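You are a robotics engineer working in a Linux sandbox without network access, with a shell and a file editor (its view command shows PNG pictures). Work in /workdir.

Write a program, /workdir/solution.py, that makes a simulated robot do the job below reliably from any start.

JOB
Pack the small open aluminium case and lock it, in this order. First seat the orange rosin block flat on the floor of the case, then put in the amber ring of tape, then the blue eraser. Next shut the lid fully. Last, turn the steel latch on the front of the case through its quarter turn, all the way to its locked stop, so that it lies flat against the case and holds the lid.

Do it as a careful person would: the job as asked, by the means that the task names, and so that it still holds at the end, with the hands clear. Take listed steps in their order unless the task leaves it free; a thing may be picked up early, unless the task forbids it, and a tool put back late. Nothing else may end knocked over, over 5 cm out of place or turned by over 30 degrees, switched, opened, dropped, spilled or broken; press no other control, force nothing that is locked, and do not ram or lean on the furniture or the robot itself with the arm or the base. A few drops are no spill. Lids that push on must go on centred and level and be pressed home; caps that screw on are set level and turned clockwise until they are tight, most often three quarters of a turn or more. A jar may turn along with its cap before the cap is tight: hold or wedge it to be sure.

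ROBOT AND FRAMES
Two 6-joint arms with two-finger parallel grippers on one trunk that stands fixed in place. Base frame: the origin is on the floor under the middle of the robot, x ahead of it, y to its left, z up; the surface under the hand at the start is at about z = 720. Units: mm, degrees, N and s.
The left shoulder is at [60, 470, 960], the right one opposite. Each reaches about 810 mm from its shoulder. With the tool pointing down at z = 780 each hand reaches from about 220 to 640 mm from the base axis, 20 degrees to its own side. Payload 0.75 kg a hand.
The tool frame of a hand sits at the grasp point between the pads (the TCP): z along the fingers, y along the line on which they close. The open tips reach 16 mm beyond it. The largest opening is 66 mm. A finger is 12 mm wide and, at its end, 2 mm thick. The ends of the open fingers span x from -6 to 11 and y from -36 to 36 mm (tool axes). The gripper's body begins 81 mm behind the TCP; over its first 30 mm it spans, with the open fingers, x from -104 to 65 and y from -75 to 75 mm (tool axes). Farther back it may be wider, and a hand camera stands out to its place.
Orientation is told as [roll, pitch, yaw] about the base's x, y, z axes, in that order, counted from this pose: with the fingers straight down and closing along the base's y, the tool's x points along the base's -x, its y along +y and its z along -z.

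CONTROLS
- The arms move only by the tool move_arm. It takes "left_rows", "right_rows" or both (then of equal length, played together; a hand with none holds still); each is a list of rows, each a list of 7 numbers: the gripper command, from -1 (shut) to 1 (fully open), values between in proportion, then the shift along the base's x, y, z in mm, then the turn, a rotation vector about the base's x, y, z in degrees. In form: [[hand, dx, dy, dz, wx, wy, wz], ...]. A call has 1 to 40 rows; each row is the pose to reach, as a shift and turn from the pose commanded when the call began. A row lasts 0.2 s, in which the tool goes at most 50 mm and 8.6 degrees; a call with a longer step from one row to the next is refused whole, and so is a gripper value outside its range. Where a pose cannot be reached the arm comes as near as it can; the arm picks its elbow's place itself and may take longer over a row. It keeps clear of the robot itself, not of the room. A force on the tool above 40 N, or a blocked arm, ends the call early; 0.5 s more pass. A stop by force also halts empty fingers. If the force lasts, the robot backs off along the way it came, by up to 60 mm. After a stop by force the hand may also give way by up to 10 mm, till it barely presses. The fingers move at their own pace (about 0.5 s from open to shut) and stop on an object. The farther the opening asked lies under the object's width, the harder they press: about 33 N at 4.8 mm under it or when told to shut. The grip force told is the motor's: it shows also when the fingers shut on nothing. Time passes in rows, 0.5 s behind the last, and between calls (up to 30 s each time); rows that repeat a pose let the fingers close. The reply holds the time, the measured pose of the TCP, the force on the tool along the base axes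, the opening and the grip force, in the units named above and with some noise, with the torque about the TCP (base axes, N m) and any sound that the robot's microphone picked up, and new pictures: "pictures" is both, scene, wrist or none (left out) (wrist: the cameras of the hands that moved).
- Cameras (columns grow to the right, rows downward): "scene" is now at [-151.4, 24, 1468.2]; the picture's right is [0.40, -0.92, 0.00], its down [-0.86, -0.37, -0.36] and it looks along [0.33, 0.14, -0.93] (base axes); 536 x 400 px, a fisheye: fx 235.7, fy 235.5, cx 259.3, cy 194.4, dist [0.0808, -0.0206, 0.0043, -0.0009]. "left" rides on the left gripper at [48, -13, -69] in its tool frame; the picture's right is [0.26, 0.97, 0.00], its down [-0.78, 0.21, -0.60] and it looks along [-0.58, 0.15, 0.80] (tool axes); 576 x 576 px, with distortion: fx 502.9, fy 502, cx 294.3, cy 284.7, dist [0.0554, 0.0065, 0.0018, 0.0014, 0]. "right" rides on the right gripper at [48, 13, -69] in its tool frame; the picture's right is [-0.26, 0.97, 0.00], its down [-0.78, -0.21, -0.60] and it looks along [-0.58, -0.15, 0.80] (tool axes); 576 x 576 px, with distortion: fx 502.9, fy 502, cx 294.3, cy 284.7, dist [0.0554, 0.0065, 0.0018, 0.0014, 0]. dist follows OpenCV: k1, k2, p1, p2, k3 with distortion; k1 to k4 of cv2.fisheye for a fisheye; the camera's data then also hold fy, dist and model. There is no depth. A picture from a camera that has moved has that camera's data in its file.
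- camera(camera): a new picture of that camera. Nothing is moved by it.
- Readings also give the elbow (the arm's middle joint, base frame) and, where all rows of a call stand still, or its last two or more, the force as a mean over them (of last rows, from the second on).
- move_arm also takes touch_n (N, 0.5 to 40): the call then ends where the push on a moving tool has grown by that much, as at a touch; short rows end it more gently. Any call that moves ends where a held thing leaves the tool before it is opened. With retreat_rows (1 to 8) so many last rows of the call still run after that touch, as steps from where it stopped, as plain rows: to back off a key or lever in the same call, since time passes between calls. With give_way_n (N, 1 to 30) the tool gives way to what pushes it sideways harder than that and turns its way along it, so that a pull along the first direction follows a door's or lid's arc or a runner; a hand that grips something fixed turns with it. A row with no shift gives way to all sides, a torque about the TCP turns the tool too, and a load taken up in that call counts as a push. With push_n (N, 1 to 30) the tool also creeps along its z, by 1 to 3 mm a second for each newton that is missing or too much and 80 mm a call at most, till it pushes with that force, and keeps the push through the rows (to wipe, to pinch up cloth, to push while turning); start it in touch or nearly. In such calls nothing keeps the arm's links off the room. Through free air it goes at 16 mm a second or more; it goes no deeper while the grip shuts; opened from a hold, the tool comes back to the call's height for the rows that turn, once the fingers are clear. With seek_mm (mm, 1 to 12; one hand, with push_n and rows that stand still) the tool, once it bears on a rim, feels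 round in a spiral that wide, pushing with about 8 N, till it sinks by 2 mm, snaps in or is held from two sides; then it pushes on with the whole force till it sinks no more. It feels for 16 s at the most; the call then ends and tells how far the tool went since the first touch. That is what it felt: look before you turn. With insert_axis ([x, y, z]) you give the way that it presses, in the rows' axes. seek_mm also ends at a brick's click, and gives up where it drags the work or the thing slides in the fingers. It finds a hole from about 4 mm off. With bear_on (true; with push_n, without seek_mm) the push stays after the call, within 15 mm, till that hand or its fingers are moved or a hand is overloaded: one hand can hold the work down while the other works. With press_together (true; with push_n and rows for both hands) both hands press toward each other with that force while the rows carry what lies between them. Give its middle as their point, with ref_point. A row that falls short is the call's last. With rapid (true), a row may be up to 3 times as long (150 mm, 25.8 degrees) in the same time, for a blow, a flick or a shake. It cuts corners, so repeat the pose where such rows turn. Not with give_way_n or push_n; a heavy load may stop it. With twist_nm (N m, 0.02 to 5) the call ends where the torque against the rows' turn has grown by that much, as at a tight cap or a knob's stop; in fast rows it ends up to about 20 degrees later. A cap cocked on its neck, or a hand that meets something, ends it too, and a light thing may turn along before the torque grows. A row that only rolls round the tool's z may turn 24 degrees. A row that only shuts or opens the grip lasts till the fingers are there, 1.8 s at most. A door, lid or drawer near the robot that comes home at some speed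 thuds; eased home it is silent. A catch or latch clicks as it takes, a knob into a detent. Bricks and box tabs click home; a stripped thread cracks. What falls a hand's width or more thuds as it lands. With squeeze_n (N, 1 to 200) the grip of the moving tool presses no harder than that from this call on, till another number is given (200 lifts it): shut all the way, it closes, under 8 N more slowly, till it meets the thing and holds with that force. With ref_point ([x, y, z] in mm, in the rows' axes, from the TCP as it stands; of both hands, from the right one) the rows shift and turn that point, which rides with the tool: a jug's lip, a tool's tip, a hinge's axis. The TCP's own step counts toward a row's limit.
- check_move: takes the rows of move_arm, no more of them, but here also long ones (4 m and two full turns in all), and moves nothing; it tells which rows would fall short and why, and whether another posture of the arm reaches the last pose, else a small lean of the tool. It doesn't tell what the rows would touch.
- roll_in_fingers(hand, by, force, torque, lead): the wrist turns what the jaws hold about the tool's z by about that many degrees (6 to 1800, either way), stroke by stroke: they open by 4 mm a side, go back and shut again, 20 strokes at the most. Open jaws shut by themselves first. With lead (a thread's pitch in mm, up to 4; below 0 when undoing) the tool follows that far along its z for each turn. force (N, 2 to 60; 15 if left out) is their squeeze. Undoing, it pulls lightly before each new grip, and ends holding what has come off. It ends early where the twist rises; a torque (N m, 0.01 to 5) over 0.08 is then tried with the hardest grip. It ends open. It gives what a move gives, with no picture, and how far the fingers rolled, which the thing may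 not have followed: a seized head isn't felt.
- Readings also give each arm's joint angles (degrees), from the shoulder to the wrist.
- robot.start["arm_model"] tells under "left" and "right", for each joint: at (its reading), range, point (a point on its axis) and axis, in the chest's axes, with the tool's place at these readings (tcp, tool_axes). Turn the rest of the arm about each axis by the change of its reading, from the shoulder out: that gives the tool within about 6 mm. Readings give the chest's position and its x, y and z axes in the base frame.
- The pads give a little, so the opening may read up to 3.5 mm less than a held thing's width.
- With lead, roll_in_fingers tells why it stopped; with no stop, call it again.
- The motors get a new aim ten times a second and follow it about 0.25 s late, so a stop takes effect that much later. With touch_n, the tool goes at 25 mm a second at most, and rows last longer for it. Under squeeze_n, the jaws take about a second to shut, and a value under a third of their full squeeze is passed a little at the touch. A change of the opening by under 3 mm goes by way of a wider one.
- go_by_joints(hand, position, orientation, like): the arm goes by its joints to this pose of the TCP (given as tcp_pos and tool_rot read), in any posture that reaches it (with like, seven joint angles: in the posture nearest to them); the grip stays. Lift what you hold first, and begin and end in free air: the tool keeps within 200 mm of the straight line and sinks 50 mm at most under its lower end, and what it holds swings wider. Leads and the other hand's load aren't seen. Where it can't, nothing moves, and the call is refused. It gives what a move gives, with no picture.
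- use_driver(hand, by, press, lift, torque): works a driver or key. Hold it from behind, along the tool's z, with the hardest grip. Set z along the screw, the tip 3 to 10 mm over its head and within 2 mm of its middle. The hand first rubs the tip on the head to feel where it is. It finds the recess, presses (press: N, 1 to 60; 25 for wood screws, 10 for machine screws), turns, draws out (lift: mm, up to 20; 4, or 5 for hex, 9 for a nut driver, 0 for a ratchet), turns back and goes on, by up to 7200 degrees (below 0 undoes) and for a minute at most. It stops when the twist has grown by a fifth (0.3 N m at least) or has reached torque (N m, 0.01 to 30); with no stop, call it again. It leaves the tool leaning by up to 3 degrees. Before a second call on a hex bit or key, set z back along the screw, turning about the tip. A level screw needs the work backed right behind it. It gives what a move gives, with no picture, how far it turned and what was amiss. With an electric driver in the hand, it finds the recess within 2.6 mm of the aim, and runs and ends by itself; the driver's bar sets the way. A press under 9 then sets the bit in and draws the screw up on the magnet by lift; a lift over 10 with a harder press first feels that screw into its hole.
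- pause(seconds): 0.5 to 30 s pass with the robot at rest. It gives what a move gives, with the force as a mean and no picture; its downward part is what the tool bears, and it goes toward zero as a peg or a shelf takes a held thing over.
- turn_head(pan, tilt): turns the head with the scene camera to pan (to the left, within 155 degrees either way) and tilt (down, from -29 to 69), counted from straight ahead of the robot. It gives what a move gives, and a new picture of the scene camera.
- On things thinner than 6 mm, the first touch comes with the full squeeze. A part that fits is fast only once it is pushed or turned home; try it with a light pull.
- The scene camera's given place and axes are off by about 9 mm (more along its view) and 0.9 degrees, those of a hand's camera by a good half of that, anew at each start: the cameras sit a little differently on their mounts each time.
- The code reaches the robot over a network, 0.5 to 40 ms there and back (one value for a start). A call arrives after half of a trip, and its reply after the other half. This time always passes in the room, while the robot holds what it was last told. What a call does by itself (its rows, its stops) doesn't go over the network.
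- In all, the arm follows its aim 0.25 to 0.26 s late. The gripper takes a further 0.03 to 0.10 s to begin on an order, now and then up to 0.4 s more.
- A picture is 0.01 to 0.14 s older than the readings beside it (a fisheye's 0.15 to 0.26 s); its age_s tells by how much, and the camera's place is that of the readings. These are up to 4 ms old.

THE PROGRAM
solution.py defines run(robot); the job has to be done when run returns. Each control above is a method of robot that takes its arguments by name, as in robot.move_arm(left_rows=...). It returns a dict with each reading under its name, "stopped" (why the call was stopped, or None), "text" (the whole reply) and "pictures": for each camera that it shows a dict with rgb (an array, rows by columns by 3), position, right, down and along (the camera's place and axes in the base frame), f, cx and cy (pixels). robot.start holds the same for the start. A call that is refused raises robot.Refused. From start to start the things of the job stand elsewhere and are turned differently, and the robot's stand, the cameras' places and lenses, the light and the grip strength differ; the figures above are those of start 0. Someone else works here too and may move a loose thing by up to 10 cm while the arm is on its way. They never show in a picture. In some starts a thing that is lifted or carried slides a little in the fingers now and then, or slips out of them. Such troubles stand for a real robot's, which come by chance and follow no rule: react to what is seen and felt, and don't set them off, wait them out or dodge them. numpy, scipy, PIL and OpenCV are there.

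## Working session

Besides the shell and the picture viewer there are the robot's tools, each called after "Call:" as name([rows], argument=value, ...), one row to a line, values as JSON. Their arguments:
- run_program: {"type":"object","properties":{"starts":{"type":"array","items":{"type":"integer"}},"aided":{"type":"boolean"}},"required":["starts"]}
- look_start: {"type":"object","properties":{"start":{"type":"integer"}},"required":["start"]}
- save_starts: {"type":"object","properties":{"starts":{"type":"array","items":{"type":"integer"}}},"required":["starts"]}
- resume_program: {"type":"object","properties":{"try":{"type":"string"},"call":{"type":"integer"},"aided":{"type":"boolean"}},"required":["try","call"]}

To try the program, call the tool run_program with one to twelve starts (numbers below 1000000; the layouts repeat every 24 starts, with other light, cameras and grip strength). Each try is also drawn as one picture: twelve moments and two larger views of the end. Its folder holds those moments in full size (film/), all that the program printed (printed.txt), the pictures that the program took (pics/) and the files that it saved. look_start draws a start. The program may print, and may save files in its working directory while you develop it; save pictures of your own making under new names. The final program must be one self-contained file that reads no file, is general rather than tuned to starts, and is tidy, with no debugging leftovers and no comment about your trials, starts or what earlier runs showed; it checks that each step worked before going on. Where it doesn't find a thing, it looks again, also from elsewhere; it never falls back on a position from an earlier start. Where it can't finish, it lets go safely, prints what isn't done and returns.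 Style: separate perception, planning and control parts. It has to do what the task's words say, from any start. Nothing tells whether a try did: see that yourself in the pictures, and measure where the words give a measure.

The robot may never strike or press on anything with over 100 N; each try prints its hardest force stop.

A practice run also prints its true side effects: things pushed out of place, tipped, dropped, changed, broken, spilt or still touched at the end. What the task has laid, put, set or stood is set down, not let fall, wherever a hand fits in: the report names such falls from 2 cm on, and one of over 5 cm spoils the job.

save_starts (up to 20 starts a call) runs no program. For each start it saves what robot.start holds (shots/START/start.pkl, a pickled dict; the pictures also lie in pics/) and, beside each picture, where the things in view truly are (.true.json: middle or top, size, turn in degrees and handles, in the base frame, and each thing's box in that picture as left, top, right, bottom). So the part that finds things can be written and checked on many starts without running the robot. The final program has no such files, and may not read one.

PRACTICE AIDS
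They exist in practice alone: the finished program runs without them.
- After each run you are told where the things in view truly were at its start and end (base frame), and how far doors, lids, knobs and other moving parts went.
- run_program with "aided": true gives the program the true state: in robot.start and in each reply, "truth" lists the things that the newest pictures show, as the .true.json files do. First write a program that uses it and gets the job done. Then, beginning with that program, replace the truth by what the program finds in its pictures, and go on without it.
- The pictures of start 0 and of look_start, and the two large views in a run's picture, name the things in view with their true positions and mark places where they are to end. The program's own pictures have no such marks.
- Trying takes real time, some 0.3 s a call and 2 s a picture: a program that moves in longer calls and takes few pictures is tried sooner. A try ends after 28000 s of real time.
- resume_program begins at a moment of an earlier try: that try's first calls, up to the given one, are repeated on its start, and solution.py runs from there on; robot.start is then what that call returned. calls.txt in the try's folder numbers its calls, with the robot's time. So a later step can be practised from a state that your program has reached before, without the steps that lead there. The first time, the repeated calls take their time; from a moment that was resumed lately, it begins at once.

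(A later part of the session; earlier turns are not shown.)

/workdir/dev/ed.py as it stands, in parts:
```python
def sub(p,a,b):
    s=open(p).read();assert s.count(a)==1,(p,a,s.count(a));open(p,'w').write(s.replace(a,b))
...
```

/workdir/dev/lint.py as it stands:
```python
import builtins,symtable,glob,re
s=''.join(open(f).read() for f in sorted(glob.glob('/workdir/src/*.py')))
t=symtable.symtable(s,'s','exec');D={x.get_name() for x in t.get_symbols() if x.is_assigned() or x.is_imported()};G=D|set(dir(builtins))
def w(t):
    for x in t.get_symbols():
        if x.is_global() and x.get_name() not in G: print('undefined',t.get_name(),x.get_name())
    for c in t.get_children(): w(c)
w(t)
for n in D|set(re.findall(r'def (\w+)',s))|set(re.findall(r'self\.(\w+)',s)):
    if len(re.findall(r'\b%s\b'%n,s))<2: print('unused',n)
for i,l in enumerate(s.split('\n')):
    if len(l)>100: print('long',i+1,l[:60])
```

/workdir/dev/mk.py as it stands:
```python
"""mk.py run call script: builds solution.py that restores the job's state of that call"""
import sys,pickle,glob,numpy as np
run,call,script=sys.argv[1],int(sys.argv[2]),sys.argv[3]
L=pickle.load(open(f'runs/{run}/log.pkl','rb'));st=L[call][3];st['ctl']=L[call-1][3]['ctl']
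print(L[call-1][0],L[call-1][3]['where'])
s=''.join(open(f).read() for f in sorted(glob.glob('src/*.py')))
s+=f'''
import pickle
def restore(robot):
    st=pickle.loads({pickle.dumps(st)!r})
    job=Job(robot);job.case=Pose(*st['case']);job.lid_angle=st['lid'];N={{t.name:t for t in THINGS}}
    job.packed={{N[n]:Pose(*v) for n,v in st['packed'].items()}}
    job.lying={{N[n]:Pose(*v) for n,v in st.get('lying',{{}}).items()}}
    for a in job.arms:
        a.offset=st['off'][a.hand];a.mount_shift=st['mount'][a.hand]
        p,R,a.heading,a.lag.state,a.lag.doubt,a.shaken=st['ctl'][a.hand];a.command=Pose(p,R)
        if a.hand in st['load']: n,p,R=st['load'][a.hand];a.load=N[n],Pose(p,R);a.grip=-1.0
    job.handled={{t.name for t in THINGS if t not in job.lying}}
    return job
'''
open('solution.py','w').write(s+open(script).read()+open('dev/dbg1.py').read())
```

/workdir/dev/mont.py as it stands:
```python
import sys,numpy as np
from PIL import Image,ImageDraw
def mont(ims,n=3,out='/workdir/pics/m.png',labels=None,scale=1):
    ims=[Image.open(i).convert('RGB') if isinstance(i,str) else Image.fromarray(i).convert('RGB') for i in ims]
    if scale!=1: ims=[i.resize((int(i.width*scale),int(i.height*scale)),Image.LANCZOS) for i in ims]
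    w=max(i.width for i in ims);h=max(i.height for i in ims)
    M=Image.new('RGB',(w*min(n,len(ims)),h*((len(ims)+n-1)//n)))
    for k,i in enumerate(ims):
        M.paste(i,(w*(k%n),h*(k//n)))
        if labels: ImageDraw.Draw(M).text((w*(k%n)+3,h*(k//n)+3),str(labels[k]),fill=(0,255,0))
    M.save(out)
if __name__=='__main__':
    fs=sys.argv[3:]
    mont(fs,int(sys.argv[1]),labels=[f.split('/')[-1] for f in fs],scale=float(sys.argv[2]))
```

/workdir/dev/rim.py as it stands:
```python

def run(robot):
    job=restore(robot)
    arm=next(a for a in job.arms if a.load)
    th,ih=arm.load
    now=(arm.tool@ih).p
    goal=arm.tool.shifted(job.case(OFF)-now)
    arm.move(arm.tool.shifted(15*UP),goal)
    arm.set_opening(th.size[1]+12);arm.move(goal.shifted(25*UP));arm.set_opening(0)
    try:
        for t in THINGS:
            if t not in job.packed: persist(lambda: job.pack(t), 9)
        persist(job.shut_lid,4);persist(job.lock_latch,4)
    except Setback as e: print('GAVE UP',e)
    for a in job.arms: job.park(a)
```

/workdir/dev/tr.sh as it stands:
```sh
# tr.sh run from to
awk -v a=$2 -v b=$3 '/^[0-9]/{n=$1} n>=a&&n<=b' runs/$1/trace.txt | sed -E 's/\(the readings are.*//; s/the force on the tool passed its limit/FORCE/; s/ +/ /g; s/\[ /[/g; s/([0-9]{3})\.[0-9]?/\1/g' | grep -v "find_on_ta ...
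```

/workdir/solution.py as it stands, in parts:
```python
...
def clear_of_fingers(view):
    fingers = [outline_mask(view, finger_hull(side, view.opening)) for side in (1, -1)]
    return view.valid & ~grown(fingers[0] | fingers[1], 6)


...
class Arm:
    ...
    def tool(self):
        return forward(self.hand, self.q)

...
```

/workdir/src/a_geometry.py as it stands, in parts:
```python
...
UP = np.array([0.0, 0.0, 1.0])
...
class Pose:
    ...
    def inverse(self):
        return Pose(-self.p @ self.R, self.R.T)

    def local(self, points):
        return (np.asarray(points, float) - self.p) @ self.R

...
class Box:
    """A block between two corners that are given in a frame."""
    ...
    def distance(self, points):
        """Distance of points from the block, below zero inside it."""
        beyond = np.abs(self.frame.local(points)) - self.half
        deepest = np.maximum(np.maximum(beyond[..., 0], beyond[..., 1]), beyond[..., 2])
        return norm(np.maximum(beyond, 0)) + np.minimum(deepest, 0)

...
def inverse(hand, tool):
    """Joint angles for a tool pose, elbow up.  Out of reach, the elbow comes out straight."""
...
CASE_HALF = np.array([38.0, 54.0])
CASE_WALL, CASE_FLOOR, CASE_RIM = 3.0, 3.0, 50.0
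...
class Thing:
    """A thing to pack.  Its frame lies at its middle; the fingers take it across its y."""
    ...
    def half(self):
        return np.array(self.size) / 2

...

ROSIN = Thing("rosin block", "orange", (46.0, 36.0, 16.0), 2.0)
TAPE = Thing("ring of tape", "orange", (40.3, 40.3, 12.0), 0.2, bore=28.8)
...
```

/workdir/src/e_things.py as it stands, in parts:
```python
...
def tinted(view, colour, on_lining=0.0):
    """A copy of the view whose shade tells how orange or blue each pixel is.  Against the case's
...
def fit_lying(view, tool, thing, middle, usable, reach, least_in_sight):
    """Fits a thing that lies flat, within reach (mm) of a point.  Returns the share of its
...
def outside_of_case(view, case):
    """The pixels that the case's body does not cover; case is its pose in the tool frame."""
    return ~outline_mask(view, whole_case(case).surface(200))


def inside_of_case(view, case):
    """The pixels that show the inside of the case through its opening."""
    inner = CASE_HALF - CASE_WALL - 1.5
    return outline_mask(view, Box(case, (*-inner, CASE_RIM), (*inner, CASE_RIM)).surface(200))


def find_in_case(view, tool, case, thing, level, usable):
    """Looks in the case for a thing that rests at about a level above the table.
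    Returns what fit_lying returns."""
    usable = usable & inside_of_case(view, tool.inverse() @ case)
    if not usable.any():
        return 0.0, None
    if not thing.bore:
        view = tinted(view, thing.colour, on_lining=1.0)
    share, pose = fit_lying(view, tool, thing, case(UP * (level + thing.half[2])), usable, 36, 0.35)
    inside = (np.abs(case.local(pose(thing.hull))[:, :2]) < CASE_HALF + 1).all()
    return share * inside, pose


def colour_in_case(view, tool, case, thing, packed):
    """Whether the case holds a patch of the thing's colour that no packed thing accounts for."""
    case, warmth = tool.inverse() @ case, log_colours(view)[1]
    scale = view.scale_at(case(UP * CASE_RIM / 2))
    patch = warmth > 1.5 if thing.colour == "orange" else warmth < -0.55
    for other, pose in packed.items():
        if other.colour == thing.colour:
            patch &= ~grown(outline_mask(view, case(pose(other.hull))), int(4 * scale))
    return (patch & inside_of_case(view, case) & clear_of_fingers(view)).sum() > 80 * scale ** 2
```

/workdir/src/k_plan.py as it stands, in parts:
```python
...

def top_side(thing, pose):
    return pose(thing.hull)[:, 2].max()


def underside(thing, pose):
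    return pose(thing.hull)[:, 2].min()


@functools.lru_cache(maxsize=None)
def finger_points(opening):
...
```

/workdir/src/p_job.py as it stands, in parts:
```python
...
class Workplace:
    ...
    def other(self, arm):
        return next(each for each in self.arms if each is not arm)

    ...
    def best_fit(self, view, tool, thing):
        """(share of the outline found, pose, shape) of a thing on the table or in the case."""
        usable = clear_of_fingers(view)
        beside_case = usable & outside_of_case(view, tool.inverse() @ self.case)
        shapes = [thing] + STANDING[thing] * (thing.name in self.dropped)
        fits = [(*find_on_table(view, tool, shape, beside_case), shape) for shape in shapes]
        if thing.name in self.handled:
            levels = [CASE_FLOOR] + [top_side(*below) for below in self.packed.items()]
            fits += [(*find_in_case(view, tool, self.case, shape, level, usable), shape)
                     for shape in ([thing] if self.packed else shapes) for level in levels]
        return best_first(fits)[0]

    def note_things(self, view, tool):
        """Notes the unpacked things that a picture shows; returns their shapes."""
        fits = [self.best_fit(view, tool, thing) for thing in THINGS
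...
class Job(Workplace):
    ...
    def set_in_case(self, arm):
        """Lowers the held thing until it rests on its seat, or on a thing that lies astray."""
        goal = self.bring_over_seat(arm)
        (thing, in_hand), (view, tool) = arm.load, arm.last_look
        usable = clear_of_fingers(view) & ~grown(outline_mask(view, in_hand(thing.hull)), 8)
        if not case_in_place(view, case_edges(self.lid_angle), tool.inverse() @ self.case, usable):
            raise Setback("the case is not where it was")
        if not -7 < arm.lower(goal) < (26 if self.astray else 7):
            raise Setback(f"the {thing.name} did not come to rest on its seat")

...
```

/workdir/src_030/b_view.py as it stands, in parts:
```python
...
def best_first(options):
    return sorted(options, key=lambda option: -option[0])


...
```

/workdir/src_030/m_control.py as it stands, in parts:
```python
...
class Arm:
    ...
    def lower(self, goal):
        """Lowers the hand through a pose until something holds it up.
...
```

```bash
cd /workdir && bash dev/tr.sh 034_start62 0 200 | head -120; ls runs/034_start62/pics | head -40
```

```text
1 157s r to [444 -29.4 789] miss [0.2 -0.3 -0.6] w 38.8 q74 F20
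3 160s r to [444 -29.4 814] miss [0.1 -0.5 -0.5] w 53.1 q74 F10
6 165s r locate/view_case/travel/go to [409 -80. 868] miss [-0.4 0.7 1.7] w 66.2 q62 F8
7 PIC r rosin=473,-51,731 y-91 t0; tape=467,-19,738 y-141 t150; eraser=440,199,724 y-41 t0; lid=100; latch=80; handle=0; case=470,-50,745 y-90 t0;
 fit_case 0.79
 colour_in_case True
8 169s r locate/scan/travel/go to [456 -115 838] miss [-0.6 0.1 -1. ] w 66.2 q65 F7
9 PIC r
 find_in_case 0.41 [469 -19.8 729] h12
 find_on_table eraser h8 0.64 [443 198 723] 134
 colour_in_case True
10 174s r locate/view_case/travel/park/go to [292 -340 875] miss [0.1 1.7 1.3] w 66.2 q119 F15
11 178s l locate/view_case/travel/go to [384 10. 856] miss [-1.2 1.2 -0.2] w 66.1 q66 F21
12 PIC l
 fit_case 0.86
 find_in_case 0.49 [482 -23.2 729] h12
 colour_in_case False
13 182s l locate/scan/travel/go to [445 45.6 827] miss [1.7 -0.8 -0.3] w 66.1 q63 F23
14 PIC l
 colour_in_case False
15 186s l locate/survey/scan/travel/go to [223 26.4 918] miss [0.4 -0.6 2. ] w 66.1 q68 F24
16 PIC l
17 190s l locate/survey/scan/travel/park/go to [292 340 875] miss [0.4 0.8 0.7] w 66.1 q119 F15
18 193s r locate/survey/scan/travel/go to [285 -94.2 921] miss [1. 1. 0.4] w 66.2 q76 F18
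19 PIC r
 find_in_case 0.44 [485 -52.8 729 ] h12
 find_in_case 0.40 [472 -52.2 744 ] h12
20 197s r locate/survey/scan/travel/park/go to [292 -340 875] miss [0.3 -0.7 -0.6] w 66.2 q120 F15
21 200s l locate/survey/scan/travel/go to [260 104 933] miss [-0.1 -0.8 -0. ] w 66.1 q83 F16
22 PIC l
 find_on_table eraser h8 0.70 [443 198 723] -39
23 204s l locate/survey/scan/travel/park/go to [292 340 875] miss [-0.7 -0.5 0.5] w 66.1 q120 F16
24 206s r locate/survey/scan/travel/go to [285 -229 921] miss [0.1 -0.8 -0. ] w 66.2 q104 F13
25 PIC r
26 209s r locate/survey/scan/travel/park/go to [292 -340 875] miss [0.1 0.1 -0.5] w 66.2 q120 F14
27 212s l locate/survey/scan/travel/go to [260 239 933] miss [-1. 1.5 -3. ] w 66.1 q109 F10
28 PIC l
 find_on_table eraser h8 0.88 [442 198 723] -41
29 214s l locate/survey/scan/travel/park/go to [292 340 875] miss [0.3 -0.2 0.2] w 66.1 q120 F6
30 218s r locate/survey/scan/travel/go to [353 -85. 893] miss [-1.6 -1.2 0.1] w 66.2 q77 F16
31 PIC r
32 222s r locate/survey/scan/travel/park/go to [292 -340 875] miss [2. 0.8 0.3] w 66.2 q119 F14
33 225s l locate/survey/scan/travel/go to [363 91.4 918] miss [0.1 -0.5 -0.5] w 66.1 q61 F25
34 PIC l
 find_in_case 0.54 [475 -22.5 729] h12
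 find_on_table eraser h8 0.83 [443 198 723 ] 140
35 229s l locate/survey/scan/travel/park/go to [292 340 875] miss [-0.3 0.3 -0.6] w 66.1 q120 F14
36 232s r locate/survey/scan/travel/go to [391 -154 910] miss [-1.2 -0.6 -0.1] w 66.2 q76 F17
37 PIC r
38 236s r locate/survey/scan/travel/go to [215 -24.2 921] miss [0.3 0.7 0. ] w 66.2 q70 F20
39 PIC r
 find_in_case 0.49 [467 -49.5 743] h12
40 240s r locate/survey/scan/travel/park/go to [292 -340 875] miss [0.1 -0.1 -1. ] w 66.2 q120 F15
41 244s l locate/survey/scan/travel/go to [190 34.6 933] miss [-0.1 -0.2 0.5] w 66.1 q76 F21
42 PIC l
 find_in_case 0.57 [485 -52.6 729 ] h12
 find_in_case 0.44 [476 -49.7 743] h12
 plan_pick None True
 plan_pick None False
 plan_pick ('left', 'lean 15', np.float64(33.6)) True
43 251s l close_in/travel/go to [425 212 776] miss [-0.8 1.6 -0.9] w 66.1 q110 F14
44 PIC l
 find_on_table eraser h8 0.98 [441 198 723] -41
46 254s l close_in to [435 203 740] miss [-0.9 -0.4 0.8] w 33.9 q107 F14
47 PIC l
 find_on_table eraser h8 0.98 [441 198 724] 139
48 257s l take to [441 198 723] miss [-0. 0.3 0.8] w 33.9 q105 F14
51 261s l take to [441 198 755] miss [0.2 0.4 -1. ] w 14.6 q104 F18
52 PIC l eraser=440,199,755 y-41 t1;
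 find_held 0.83 [-0.3 -0. -0.3] [-0. -0.6 0. ]
54 272s l set_in_case/bring_over_seat/travel/go to [474 -50.6 795] miss [-0.5 0.7 -0.4] w 14.6 q49 F9
55 273s l set_in_case/bring_over_seat to [474 -50.6 789] miss [-1. 1.4 -2.9] w 14.6 q50 F10
56 PIC l eraser=472,-48,787 y-30 t12;
 find_held 0.93 [0.6 -0.3 -2.1] [0.1 1.1 0.2]
 case_in_place True
57 276s l set_in_case/lower to [474 -50.6 768] miss [-1.3 1.7 -3.1] w 14.6 q49 F12
58 277s l set_in_case/lower to [474 -50.6 755] miss [0.1 -0.1 5. ] w 14.6 q50 F17
59 279s l set_in_case/lower to [474 -50.6 741] miss [1.3 -5.6 14.9] w 14.6 q49 F18
SETBACK the eraser did not come to rest on its seat
60 282s l empty_hands/lay_aside/travel/go/draw_up to [476 -56.2 786] miss [0.6 -2.1 1.4] w 14.6 q49 F12
61 290s l empty_hands/lay_aside/travel/go to [329 150 754] miss [0.5 -0.6 1.1] w 14.6 q115 F7
62 291s l empty_hands/lay_aside/lower to [329 150 746] miss [0.7 -0.6 -0. ] w 14.6 q115 F7
63 293s l empty_hands/lay_aside/lower to [329 150 733] miss [0.1 -0.7 -0.3] w 14.6 q115 F13
64 295s l empty_hands/lay_aside/lower to [329 150 719] miss [0.6 -1.8 5.2] w 14.6 q115 F18
65 297s l empty_hands/lay_aside/let_go to [330 148 726] miss [-0.4 0.6 -0.2] w 14.6 q115 F16
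67 300s l empty_hands/lay_aside/let_go to [329 149 785 ] miss [-1.2 1. -1. ] w 20.2 q115 F10
69 304s l empty_hands/view_case/travel/go to [349 -48.9 825] miss [0.1 0.8 0. ] w 65.3 q63 F24
70 PIC l tape=467,-20,738 y-141 t150; eraser=328,150,724 y-18 t0;
 fit_case 0.89
71 308s l locate/survey/scan/travel/go to [260 104 933] miss [1.1 -1.8 0.3] w 65.3 q83 F21
72 PIC l
 find_on_table eraser h8 0.89 [331 149 723] -18
 plan_pick ('left', 'lean 26', np.float64(33.6)) True
73 314s l close_in/travel/go to [305 157 771] miss [-0.6 -0.7 -1. ] w 65.3 q126 F16
74 PIC l
 find_on_table eraser h8 0.98 [330 149 723] -19
76 318s l close_in to [325 150 740] miss [0.4 0.3 0.6] w 33.6 q123 F13
77 PIC l
 find_on_table eraser h8 0.96 [329 149 724] -19
78 320s l take to [335 147 724] miss [0.2 1.1 0.3] w 33.6 q121 F13
81 324s l take to [335 147 756] miss [-0.2 1.1 -1.5] w 15.0 q122 F16
82 PIC l eraser=327,151,755 y-18 t0;
 find_held 0.96 [0.6 -0.2 -1.2] [-0.1 0. -0.3]
83 332s l set_in_case/bring_over_seat/travel/go to [481 -52.8 794] miss [-0. 3. -1.9] w 15.0 q51 F8
84 334s l set_in_case/bring_over_seat to [481 -52.8 788] miss [0.3 -0.1 -2. ] w 15.0 q50 F10
85 PIC l eraser=473,-50,785 y-21 t7;
 find_held 0.94 [1.8 -0.6 -3.8] [-0.1 1.7 -0.6]
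 case_in_place True
86 336s l set_in_case/lower to [481 -52.8 767] miss [-0. 0.1 -1.5] w 15.0 q50 F6
87 338s l set_in_case/lower to [481 -52.8 754] miss [-0.8 0.3 -1.7] w 15.0 q50 F15
88 340s l set_in_case/lower to [481 -52.8 740] miss [-1.1 -2.5 6.3] w 15.0 q50 F13
90 343s l let_go to [479 -55.1 785 ] miss [1.5 -2.1 2.8] w 19.9 q49 F19
92 349s l locate/view_case/travel/go to [383 10.4 856] miss [0.1 0.2 -0.5] w 65.6 q66 F21
93 PIC l rosin=474,-50,731 y-91 t0; tape=469,-14,737 y-139 t154; eraser=472,-50,743 y-22 t0; case=470,-45,745 y-91 t0;
 fit_case 0.88
 find_in_case 0.95 [474 -52.3 742] h8
 find_in_case 0.92 [477 -53.8 739] h8
 colour_in_case True
94 359s l shut_lid/lead_lid_down/travel/go to [543 46.3 830] miss [1.2 -0.5 1.7] w 65.6 q72 F10
96 362s l shut_lid/lead_lid_down to [542 21.3 830] miss [-0.3 0.5 -0.5] w 53.7 q69 F22
086_right.json
086_right.png
094_right.json
094_right.png
096_right.json
096_right.png
100_left.json
100_left.png
102_left.json
102_left.png
105_left.json
105_left.png
108_right.json
108_right.png
112_left.json
112_left.png
115_right.json
115_right.png
119_left.json
119_left.png
122_right.json
122_right.png
126_left.json
126_left.png
129_right.json
129_right.png
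132_right.json
132_right.png
135_left.json
135_left.png
138_left.json
138_left.png
141_left.json
141_left.png
146_left.json
146_left.png
151_left.json
151_left.png
166_left.json
166_left.png
```

```bash
cd /workdir && python3 - <<'E'
exec(open('dev/ed.py').read())
sub('src/p_job.py','''                     for shape in ([thing] if self.packed else shapes) for level in levels]
        return best_first(fits)[0]
''','''                     for shape in ([thing] if self.packed else shapes) for level in levels]
        taken = [Box(self.case @ at, -other.half, other.half) for other, at in self.packed.items()]
        return best_first(fit for fit in fits if fit[1] is None
                          or all(box.distance(fit[1].p) > -4 for box in taken))[0]
''')
sub('src/p_job.py','''        """Lowers the held thing until it rests on its seat, or on a thing that lies astray."""''','''        """Lowers the held thing until it rests on its seat, or on a thing that has fallen in."""''')
sub('src/p_job.py','''        if not -7 < arm.lower(goal) < (26 if self.astray else 7):''','''        in_disorder = self.astray or self.dropped - {thing.name}
        if not -7 < arm.lower(goal) < (26 if in_disorder else 7):''')
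E
sed -n '/def best_fit/,/def scan/p' src/p_job.py
```

```text
    def best_fit(self, view, tool, thing):
        """(share of the outline found, pose, shape) of a thing on the table or in the case."""
        usable = clear_of_fingers(view)
        beside_case = usable & outside_of_case(view, tool.inverse() @ self.case)
        shapes = [thing] + STANDING[thing] * (thing.name in self.dropped)
        fits = [(*find_on_table(view, tool, shape, beside_case), shape) for shape in shapes]
        if thing.name in self.handled:
            levels = [CASE_FLOOR] + [top_side(*below) for below in self.packed.items()]
            fits += [(*find_in_case(view, tool, self.case, shape, level, usable), shape)
                     for shape in ([thing] if self.packed else shapes) for level in levels]
        taken = [Box(self.case @ at, -other.half, other.half) for other, at in self.packed.items()]
        return best_first(fit for fit in fits if fit[1] is None
                          or all(box.distance(fit[1].p) > -4 for box in taken))[0]

    def note_things(self, view, tool):
        """Notes the unpacked things that a picture shows; returns their shapes."""
        fits = [self.best_fit(view, tool, thing) for thing in THINGS
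                if thing not in self.packed and thing not in self.astray]
        found = [fit for fit in best_first(fits) if fit[0] > THING_SEEN]
        for _, pose, shape in reversed(found):  # of two in one place the clearer stays
            self.lying = {other: at for other, at in self.lying.items()
                          if other.name != shape.name and norm(at.p - pose.p) > 22}
            self.lying[shape] = Pose(pose.p, rot_z(pose.yaw))
        return [shape for _, _, shape in found if shape in self.lying]

    def scan(self, arms, target, attitudes):
```

```bash
cd /workdir && python3 - <<'E'
exec(open('dev/ed.py').read())
sub('src/p_job.py','''            levels = [CASE_FLOOR] + [top_side(*below) for below in self.packed.items()]
            fits += [(*find_in_case(view, tool, self.case, shape, level, usable), shape)
                     for shape in ([thing] if self.packed else shapes) for level in levels]
        taken = [Box(self.case @ at, -other.half, other.half) for other, at in self.packed.items()]
        return best_first(fit for fit in fits if fit[1] is None
                          or all(box.distance(fit[1].p) > -4 for box in taken))[0]
''','''            fits += [(*find_in_case(view, tool, self.case, shape, self.packed), shape)
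                     for shape in ([thing] if self.packed else shapes)]
        return best_first(fits)[0]
''')
sub('src/p_job.py','''        usable = clear_of_fingers(view)
        beside_case = usable & outside_of_case(view, tool.inverse() @ self.case)
''','''        beside_case = clear_of_fingers(view) & outside_of_case(view, tool.inverse() @ self.case)
''')
s=open('src/e_things.py').read()
a=s.index('def find_in_case');b=s.index('def colour_in_case')
s=s[:a]+'''def find_in_case(view, tool, case, thing, packed):
    """Looks for a thing on the case's floor and on top of each packed thing, whose poses are
    given in the case's frame.  Returns what fit_lying returns."""
    usable = clear_of_fingers(view) & inside_of_case(view, tool.inverse() @ case)
    if not usable.any():
        return 0.0, None
    if not thing.bore:
        view = tinted(view, thing.colour, on_lining=1.0)
    taken, fits = [Box(case @ at, -other.half, other.half) for other, at in packed.items()], []
    for level in [CASE_FLOOR] + [top_side(*below) for below in packed.items()]:
        middle = case(UP * (level + thing.half[2]))
        share, pose = fit_lying(view, tool, thing, middle, usable, 36, 0.35)
        inside = (np.abs(case.local(pose(thing.hull))[:, :2]) < CASE_HALF + 1).all()
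        fits.append((share * inside * all(box.distance(pose.p) > -4 for box in taken), pose))
    return best_first(fits)[0]


'''+s[b:]
open('src/e_things.py','w').write(s)
blk='''def top_side(thing, pose):
    return pose(thing.hull)[:, 2].max()


def underside(thing, pose):
    return pose(thing.hull)[:, 2].min()


'''
sub('src/k_plan.py',blk,'')
sub('src/a_geometry.py','ROSIN = Thing("rosin',blk+'ROSIN = Thing("rosin')
E
cat src/*.py > solution.py; python3 dev/lint.py; python3 dev/mk.py 033_start62 67 dev/rim.py && echo "OFF=[-35,-24,72]" >> solution.py
```

```text
unused __matmul__
unused __call__
camera set_in_case/bring_over_seat/check_load
```

Call:
resume_program(try="033_start62", call=67, aided=true)

```text
start 62: the program ran to its end; ended at 440 s after 117 calls; force stops 0; side effects: none; picture: runs/035_start62/film.png
truly, at the start (base frame, mm): rosin block middle [366.0, -133.0, 728.0], turned -147.0 degrees; amber tape roll middle [321.0, 1.0, 726.0], turned -41.0 degrees; blue eraser middle [440.0, 199.0, 724.0], turned -41.0 degrees; parts case lid middle [537.0, -50.0, 805.0], turned to 100.0 degrees (shut 0.0, open 100.0); parts case latch middle [415.0, -50.0, 743.0], turned to 80.0 degrees (shut 0.0, open 80.0); parts case handle middle [554.0, -50.0, 817.0], turned to 0.0 degrees (shut 0.0, open 178.0); aluminium parts case middle [470.0, -50.0, 745.0], turned -90.0 degrees; alcohol bottle cap middle [719.0, -202.0, 822.0], turned 72.0 degrees; sealed cleaner tin middle [679.0, 23.0, 788.0], turned 83.0 degrees
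truly, at the end (base frame, mm): parts case lid middle [474.0, -53.0, 792.0], turned to -0.0 degrees (shut 0.0, open 100.0); parts case latch middle [432.0, -51.0, 756.0], turned to 0.1 degrees (shut 0.0, open 80.0); steel parts dish middle [540.0, 405.0, 728.0], turned 90.0 degrees; parts case handle middle [459.0, -52.0, 806.0], turned to -0.0 degrees (shut 0.0, open 178.0); repair book cover middle [595.0, 288.0, 734.0], turned to -0.0 degrees (shut 0.0, open 180.0); heating mat plug middle [490.0, 590.0, 753.0], turned 90.0 degrees; repair book middle [595.0, 288.0, 727.0], turned 86.0 degrees; navy curtain middle [574.0, -532.0, 1033.0], its own corners [[554.0, -699.0, 153.0], [583.0, -358.0, 154.0], [587.0, -355.0, 1910.0], [569.0, -700.0, 1910.0]], 2% lying open; aluminium parts case middle [475.0, -53.0, 745.0], turned -92.0 degrees; desk lamp plug middle [620.0, 470.0, 753.0], turned 90.0 degrees; glass screen guard middle [602.0, 121.0, 720.0], turned 142.0 degrees; toothpick pot cap middle [709.0, -276.0, 784.0], turned 90.0 degrees; toothpick middle [705.0, -265.0, 753.0], turned 90.0 degrees; toothpick middle [709.0, -273.0, 753.0], turned 90.0 degrees; toothpick pot middle [709.0, -276.0, 752.0], turned 90.0 degrees; toothpick middle [718.0, -269.0, 753.0], turned 90.0 degrees
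truly, parts that move: parts case lid turns from 0 (shut) to 100 (open) degrees: 100 at the start, -0 to 100 on the way, -0 at the end; parts case latch turns from 0 (shut) to 80 (open) degrees: 80 at the start, 0.1 to 80 on the way, 0.1 at the end; parts case handle turns from 0 (shut) to 178 (open) degrees: 0 at the start, 0 to 0.1 on the way, -0 at the end; repair book cover turns from 0 (shut) to 180 (open) degrees: -0 at the start, -0 to -0 on the way, -0 at the end; nipper handle turns from 0 (shut) to 28 (open) degrees: -0 at the start, -0 to -0 on the way, -0 at the end; lamp lower arm turns from -15 (shut) to 35 (open) degrees: -0 at the start, -0 to -0 on the way, -0 at the end; lamp swivel turns from -70 (shut) to 70 (open) degrees: -0 at the start, -0 to -0 on the way, -0 at the end
The ring of tape is in the case, but not seen to lie flat.
```

```bash
cd /workdir && bash dev/tr.sh 035_start62 0 200 | grep -v "survey/scan\|PIC .$\|find_on_table er" | head -60; python3 dev/mont.py 2 0.8 $(ls runs/035_start62/pics/*.png | head -2)
```

```text
1 158s r to [438 -75.3 791] miss [-0.9 -1.7 -1. ] w 38.7 q88 F15
3 161s r to [438 -75.3 816] miss [-0.8 -0.1 -1. ] w 53.0 q86 F10
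6 165s r locate/view_case/travel/go to [409 -80. 868] miss [-0.3 0.9 1.3] w 66.2 q62 F21
7 PIC r rosin=473,-50,731 y-90 t0; tape=443,-81,743 y93 t90; eraser=440,199,724 y-41 t0; lid=100; latch=80; handle=0; case=470,-50,745 y-90 t0;
 fit_case 0.79
 colour_in_case False
8 170s r locate/scan/travel/go to [456 -115 838] miss [-0.3 1.1 -0.1] w 66.2 q65 F5
 colour_in_case True
10 175s r locate/view_case/travel/park/go to [292 -340 875] miss [1.5 1.8 0.8] w 66.2 q119 F15
11 179s l locate/view_case/travel/go to [383 9.9 856] miss [-1.4 0.9 0.3] w 66.1 q66 F21
 fit_case 0.85
 colour_in_case False
13 182s l locate/scan/travel/go to [445 45.4 827] miss [1.4 -0. -0.2] w 66.1 q62 F22
 colour_in_case True
 plan_pick ('left', 'lean 15', np.float64(33.6)) True
73 336s l close_in/travel/go to [425 213 776] miss [-2.3 0.1 1.3] w 66.1 q110 F14
76 339s l close_in to [435 203 741 ] miss [-0.9 0.6 -0.8] w 34.0 q107 F14
78 341s l take to [441 198 724 ] miss [-0.2 0.1 -1.2] w 34.0 q104 F15
81 346s l take to [441 198 756 ] miss [0.2 0.2 -2.1] w 15.1 q105 F18
82 PIC l eraser=440,200,755 y-41 t0;
 find_held 0.86 [0. -0.1 0.4] [0. -0.8 -0.1]
84 356s l set_in_case/bring_over_seat/travel/go to [475 -51.2 793] miss [-0.5 0.7 -2.5] w 15.1 q48 F5
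85 358s l set_in_case/bring_over_seat to [475 -51.2 787] miss [-0.9 1.1 -2.9] w 15.1 q48 F7
86 PIC l eraser=472,-49,786 y-30 t12;
 find_held 0.93 [0.8 -0.3 -1.2] [0.2 0.6 0.1]
 case_in_place True
87 360s l set_in_case/lower to [475 -51.2 766] miss [-1. 1.2 -1.9] w 15.1 q50 F6
88 361s l set_in_case/lower to [475 -51.2 753] miss [-2.6 1.8 -2.7] w 15.1 q50 F8
89 364s l set_in_case/lower to [475 -51.2 739] miss [-0.6 -1.4 7.5] w 15.1 q49 F14
90 366s l let_go to [474 -52.6 749] miss [0.9 -1.3 3.2] w 15.1 q50 F11
92 368s l let_go to [475 -55.4 785 ] miss [1.6 -2. 2.5] w 19.8 q50 F27
94 374s l locate/view_case/travel/go to [382 10.1 856] miss [-0.9 3.3 -1.6] w 65.5 q67 F8
95 PIC l rosin=474,-52,731 y-90 t0; eraser=474,-54,743 y-27 t0;
 fit_case 0.83
 find_in_case 0.97 [476 -55.7 741] h8
 colour_in_case True
96 384s l shut_lid/lead_lid_down/travel/go to [541 42.1 830] miss [1.2 0.7 -1.4] w 65.5 q74 F20
98 386s l shut_lid/lead_lid_down to [541 17.1 830] miss [0.5 -0.3 -1.3] w 53.4 q69 F21
99 389s l shut_lid/lead_lid_down to [541 -7.9 830] miss [-0.8 -0.5 0.2] w 53.4 q64 F23
100 397s l shut_lid/lead_lid_down to [466 -20.1 814] miss [1.1 0.2 -0.1] w 53.7 q83 F7
101 400s l shut_lid/lead_lid_down to [457 -21.7 803] miss [-1.1 -0.3 -0.7] w 53.5 q85 F5
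102 TEXT ['heard: thud']
102 404s l shut_lid/lead_lid_down to [456 33. 810] miss [-0.7 -0.2 -1.9] w 53.5 q94 F20
104 410s l shut_lid/inspect_front/view_case/travel/go to [349 -49.2 825] miss [-1.3 0.3 1.5] w 65.6 q62 F24
105 PIC l eraser=476,-56,743 y-30 t0; lid=0; case=472,-53,745 y-92 t0;
 fit_case 0.94
 measure_lid 0
 measure_latch 79
107 414s l lock_latch/sweep_latch/travel/go to [374 -49.8 790 ] miss [-2.1 -0.4 -2.1] w 0.0 q66 F7
108 416s l lock_latch/sweep_latch to [377 -50. 748 ] miss [-0.8 -0.1 0.4] w 0.0 q64 F20
109 419s l lock_latch/sweep_latch to [391 -50.6 729 ] miss [-1.3 0.2 0.1] w 0.0 q61 F23
110 423s l lock_latch/sweep_latch to [420 -51.8 766 ] miss [0.3 1.7 -1.6] w 0.0 q59 F12
111 426s l lock_latch/sweep_latch to [424 -52. 768 ] miss [-0.8 2.3 -3.1] w 0.0 q58 F19
112 TEXT ['heard: click']
112 428s l lock_latch/sweep_latch to [427 -52.1 768 ] miss [-0.1 1.4 -0.3] w 0.0 q57 F5
113 431s l lock_latch/sweep_latch to [382 -48.8 777] miss [-0.4 -0.1 -0.1] w 0.0 q65 F26
115 434s l lock_latch/inspect_front/view_case/travel/go to [351 -51.5 825] miss [0.9 0.1 -0. ] w 65.3 q60 F9
116 PIC l eraser=478,-56,743 y-30 t0; latch=0; case=475,-53,745 y-92 t0;
 fit_case 0.93
 measure_lid 0
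```

View /workdir/pics/m.png

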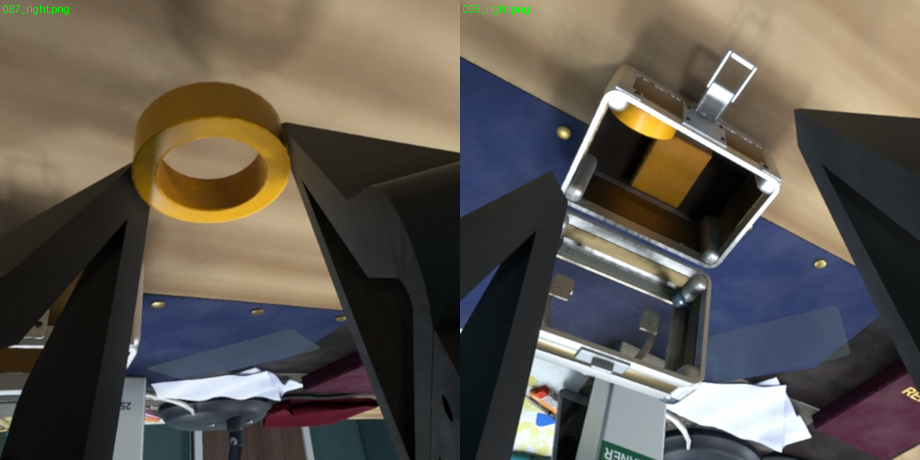

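```bash
cd /workdir && cat src/*.py > solution.py && python3 dev/lint.py; awk 'length>100' solution.py | wc -l; grep -n "truth\|open(\|pickle\|say(" solution.py; cp solution.py sol_036.py; rm -rf src_036; cp -r src src_036; wc -l solution.py
```

```text
unused __matmul__
unused __call__
0
1937 solution.py
```

Call:
run_program(starts=[3000,3001,3002,3003,3004,3005,3006,3007,3008,3009,3010,3011])

```text
start 3000: the program ran to its end; ended at 281 s after 115 calls; force stops 0; side effects: none; picture: runs/036_start3000/film.png
truly, at the start (base frame, mm): rosin block middle [426.0, -242.0, 728.0], turned 169.0 degrees; amber tape roll middle [271.0, -17.0, 726.0], turned 30.0 degrees; blue eraser middle [267.0, 97.0, 724.0], turned -7.0 degrees; parts case lid middle [537.0, 0.0, 805.0], turned to 100.0 degrees (shut 0.0, open 100.0); parts case latch middle [415.0, 0.0, 743.0], turned to 80.0 degrees (shut 0.0, open 80.0); parts case handle middle [554.0, 0.0, 817.0], turned to 0.0 degrees (shut 0.0, open 178.0); aluminium parts case middle [470.0, 0.0, 745.0], turned -90.0 degrees; navy curtain middle [574.0, -482.0, 1033.0], its own corners [[554.0, -649.0, 153.0], [583.0, -308.0, 154.0], [587.0, -305.0, 1910.0], [569.0, -650.0, 1910.0]], 2% lying open; alcohol bottle cap middle [719.0, -152.0, 822.0], turned 72.0 degrees; toothpick pot cap middle [709.0, -226.0, 784.0], turned 90.0 degrees; toothpick middle [700.0, -229.0, 753.0], turned 90.0 degrees; toothpick middle [704.0, -222.0, 753.0], turned 90.0 degrees; toothpick middle [705.0, -215.0, 753.0], turned 90.0 degrees; toothpick pot middle [709.0, -226.0, 752.0], turned 90.0 degrees; toothpick middle [714.0, -236.0, 753.0], turned 90.0 degrees; alcohol bottle middle [719.0, -152.0, 766.0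], turned 72.0 degrees
truly, at the end (base frame, mm): parts case lid middle [475.0, -5.0, 792.0], turned to -0.0 degrees (shut 0.0, open 100.0); parts case latch middle [433.0, -3.0, 756.0], turned to 0.1 degrees (shut 0.0, open 80.0); repair book cover middle [595.0, 338.0, 734.0], turned to -0.0 degrees (shut 0.0, open 180.0); repair book middle [595.0, 338.0, 727.0], turned 86.0 degrees; navy curtain middle [574.0, -482.0, 1033.0], its own corners [[554.0, -649.0, 153.0], [583.0, -308.0, 154.0], [587.0, -305.0, 1910.0], [569.0, -650.0, 1910.0]], 2% lying open; heating mat plug middle [490.0, 640.0, 753.0], turned 90.0 degrees; parts case handle middle [460.0, -4.0, 806.0], turned to -0.0 degrees (shut 0.0, open 178.0); glass screen guard middle [602.0, 171.0, 720.0], turned 142.0 degrees; aluminium parts case middle [475.0, -5.0, 745.0], turned -93.0 degrees; toothpick middle [700.0, -229.0, 753.0], turned 90.0 degrees; toothpick pot cap middle [709.0, -226.0, 784.0], turned 90.0 degrees; toothpick middle [706.0, -230.0, 753.0], turned 90.0 degrees; toothpick middle [704.0, -222.0, 753.0], turned 90.0 degrees; white wiping rag middle [693.0, 213.0, 724.0], its own corners [[693.0, 114.0, 721.0], [629.0, 206.0, 721.0], [696.0, 307.0, 721.0], [631.0, 221.0, 723.0]], 58% lying open; toothpick middle [705.0, -215.0, 753.0], turned 90.0 degrees; toothpick middle [709.0, -223.0, 753.0], turned 90.0 degrees
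truly, parts that move: parts case lid turns from 0 (shut) to 100 (open) degrees: 100 at the start, -0 to 100 on the way, -0 at the end; parts case latch turns from 0 (shut) to 80 (open) degrees: 80 at the start, 0.1 to 80 on the way, 0.1 at the end; parts case handle turns from 0 (shut) to 178 (open) degrees: 0 at the start, 0 to 0.1 on the way, -0 at the end; repair book cover turns from 0 (shut) to 180 (open) degrees: -0 at the start, -0 to -0 on the way, -0 at the end; nipper handle turns from 0 (shut) to 28 (open) degrees: -0 at the start, -0 to -0 on the way, -0 at the end; lamp lower arm turns from -15 (shut) to 35 (open) degrees: -0 at the start, -0 to -0 on the way, -0 at the end
The case is packed, shut and locked.

start 3001: the program ran to its end; ended at 361 s after 151 calls; force stops 0; side effects: none; picture: runs/036_start3001/film.png
truly, at the start (base frame, mm): rosin block middle [375.0, -84.0, 728.0], turned 167.0 degrees; amber tape roll middle [390.0, 49.0, 726.0], turned -16.0 degrees; blue eraser middle [397.0, 167.0, 724.0], turned 9.0 degrees; parts case lid middle [537.0, 0.0, 805.0], turned to 100.0 degrees (shut 0.0, open 100.0); parts case latch middle [415.0, 0.0, 743.0], turned to 80.0 degrees (shut 0.0, open 80.0); parts case handle middle [554.0, 0.0, 817.0], turned to 0.0 degrees (shut 0.0, open 178.0); aluminium parts case middle [470.0, 0.0, 745.0], turned -90.0 degrees; glass screen guard middle [602.0, 171.0, 720.0], turned 142.0 degrees; sealed cleaner tin middle [679.0, 74.0, 788.0], turned 83.0 degrees; navy curtain middle [575.0, -482.0, 1033.0], its own corners [[555.0, -649.0, 153.0], [583.0, -308.0, 154.0], [587.0, -305.0, 1910.0], [569.0, -650.0, 1910.0]], 2% lying open; alcohol bottle cap middle [719.0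, -152.0, 822.0], turned 72.0 degrees
truly, at the end (base frame, mm): parts case lid middle [474.0, -3.0, 792.0], turned to -0.0 degrees (shut 0.0, open 100.0); parts case latch middle [432.0, -2.0, 756.0], turned to 0.1 degrees (shut 0.0, open 80.0); steel parts dish middle [540.0, 455.0, 728.0], turned 90.0 degrees; repair book cover middle [595.0, 338.0, 734.0], turned to -0.0 degrees (shut 0.0, open 180.0); navy curtain middle [575.0, -482.0, 1033.0], its own corners [[555.0, -649.0, 153.0], [583.0, -308.0, 154.0], [587.0, -305.0, 1910.0], [569.0, -650.0, 1910.0]], 2% lying open; repair book middle [595.0, 338.0, 727.0], turned 86.0 degrees; heating mat plug middle [490.0, 640.0, 753.0], turned 90.0 degrees; glass screen guard middle [602.0, 171.0, 720.0], turned 142.0 degrees; parts case handle middle [459.0, -3.0, 806.0], turned to -0.0 degrees (shut 0.0, open 178.0); aluminium parts case middle [474.0, -3.0, 745.0], turned -91.0 degrees; toothpick middle [700.0, -229.0, 753.0], turned 90.0 degrees; toothpick pot cap middle [709.0, -226.0, 784.0], turned 90.0 degrees; white wiping rag middle [693.0, 213.0, 724.0], its own corners [[693.0, 115.0, 721.0], [628.0, 207.0, 721.0], [696.0, 307.0, 721.0], [631.0, 221.0, 723.0]], 58% lying open; toothpick middle [706.0, -230.0, 753.0], turned 90.0 degrees; toothpick middle [704.0, -222.0, 753.0], turned 90.0 degrees; toothpick middle [705.0, -215.0, 753.0], turned 90.0 degrees
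truly, parts that move: parts case lid turns from 0 (shut) to 100 (open) degrees: 100 at the start, -0 to 100 on the way, -0 at the end; parts case latch turns from 0 (shut) to 80 (open) degrees: 80 at the start, 0.1 to 80 on the way, 0.1 at the end; parts case handle turns from 0 (shut) to 178 (open) degrees: 0 at the start, 0 to 0.1 on the way, -0 at the end; repair book cover turns from 0 (shut) to 180 (open) degrees: -0 at the start, -0 to -0 on the way, -0 at the end; nipper handle turns from 0 (shut) to 28 (open) degrees: -0 at the start, -0 to -0 on the way, -0 at the end; lamp swivel turns from -70 (shut) to 70 (open) degrees: -0 at the start, -0 to -0 on the way, -0 at the end
the case is not where it was; trying again
The case is packed, shut and locked.

start 3002: the program ran to its end; ended at 313 s after 132 calls; force stops 0; side effects: none; picture: runs/036_start3002/film.png
truly, at the start (base frame, mm): rosin block middle [353.0, -44.0, 728.0], turned -157.0 degrees; parts case top [420.0, 50.0, 723.0], turned -90.0 degrees; amber tape roll middle [244.0, -29.0, 726.0], turned -32.0 degrees; blue eraser middle [362.0, 264.0, 724.0], turned -117.0 degrees; parts case lid middle [487.0, 50.0, 805.0], turned to 100.0 degrees (shut 0.0, open 100.0); parts case latch middle [365.0, 50.0, 743.0], turned to 80.0 degrees (shut 0.0, open 80.0); parts case handle middle [503.0, 50.0, 817.0], turned to 0.0 degrees (shut 0.0, open 178.0); aluminium parts case middle [420.0, 50.0, 745.0], turned -90.0 degrees; navy curtain middle [524.0, -432.0, 1033.0], its own corners [[505.0, -599.0, 153.0], [533.0, -258.0, 154.0], [537.0, -255.0, 1910.0], [519.0, -600.0, 1910.0]], 2% lying open; alcohol bottle cap middle [669.0, -102.0, 822.0], turned 72.0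 degrees; toothpick pot cap middle [659.0, -176.0, 784.0], turned 90.0 degrees; glass screen guard middle [552.0, 221.0, 720.0], turned 142.0 degrees; sealed cleaner tin middle [629.0, 124.0, 788.0], turned 83.0 degrees; toothpick middle [650.0, -179.0, 753.0], turned 90.0 degrees; toothpick middle [654.0, -172.0, 753.0], turned 90.0 degrees; toothpick middle [655.0, -165.0, 753.0], turned 90.0 degrees
truly, at the end (base frame, mm): parts case lid middle [423.0, 47.0, 792.0], turned to -0.0 degrees (shut 0.0, open 100.0); parts case latch middle [381.0, 48.0, 756.0], turned to 0.1 degrees (shut 0.0, open 80.0); navy curtain middle [524.0, -432.0, 1033.0], its own corners [[505.0, -599.0, 153.0], [533.0, -258.0, 154.0], [537.0, -255.0, 1910.0], [519.0, -600.0, 1910.0]], 2% lying open; repair book cover middle [545.0, 388.0, 734.0], turned to -0.0 degrees (shut 0.0, open 180.0); repair book middle [545.0, 388.0, 727.0], turned 86.0 degrees; parts case handle middle [408.0, 47.0, 806.0], turned to -0.0 degrees (shut 0.0, open 178.0); glass screen guard middle [552.0, 221.0, 720.0], turned 142.0 degrees; aluminium parts case middle [424.0, 47.0, 745.0], turned -92.0 degrees; desk lamp plug middle [570.0, 570.0, 753.0], turned 90.0 degrees; white wiping rag middle [643.0, 263.0, 724.0], its own corners [[643.0, 165.0, 721.0], [578.0, 257.0, 721.0], [646.0, 357.0, 721.0], [581.0, 271.0, 723.0]], 58% lying open; heating mat plug middle [440.0, 690.0, 753.0], turned 90.0 degrees; sealed cleaner tin middle [629.0, 124.0, 788.0], turned 83.0 degrees; toothpick pot cap middle [659.0, -176.0, 784.0], turned 90.0 degrees; desk lamp cord middle [661.0, 477.0, 731.0]; lamp swivel middle [718.0, 288.0, 767.0], turned to -0.0 degrees (shut -70.0, open 70.0); nipper handle middle [687.0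, 190.0, 728.0], turned to -0.0 degrees (shut 0.0, open 28.0)
truly, parts that move: parts case lid turns from 0 (shut) to 100 (open) degrees: 100 at the start, -0 to 100 on the way, -0 at the end; parts case latch turns from 0 (shut) to 80 (open) degrees: 80 at the start, 0.1 to 80 on the way, 0.1 at the end; parts case handle turns from 0 (shut) to 178 (open) degrees: 0 at the start, 0 to 0.1 on the way, -0 at the end; repair book cover turns from 0 (shut) to 180 (open) degrees: -0 at the start, -0 to -0 on the way, -0 at the end; nipper handle turns from 0 (shut) to 28 (open) degrees: -0 at the start, -0 to -0 on the way, -0 at the end; lamp lower arm turns from -15 (shut) to 35 (open) degrees: -0 at the start, -0 to -0 on the way, -0 at the end; lamp swivel turns from -70 (shut) to 70 (open) degrees: -0 at the start, -0 to -0 on the way, -0 at the end
the rosin block is no longer where it was; trying again
The case is packed, shut and locked.

start 3003: the program ran to its end; ended at 256 s after 109 calls; force stops 0; side effects: none; picture: runs/036_start3003/film.png
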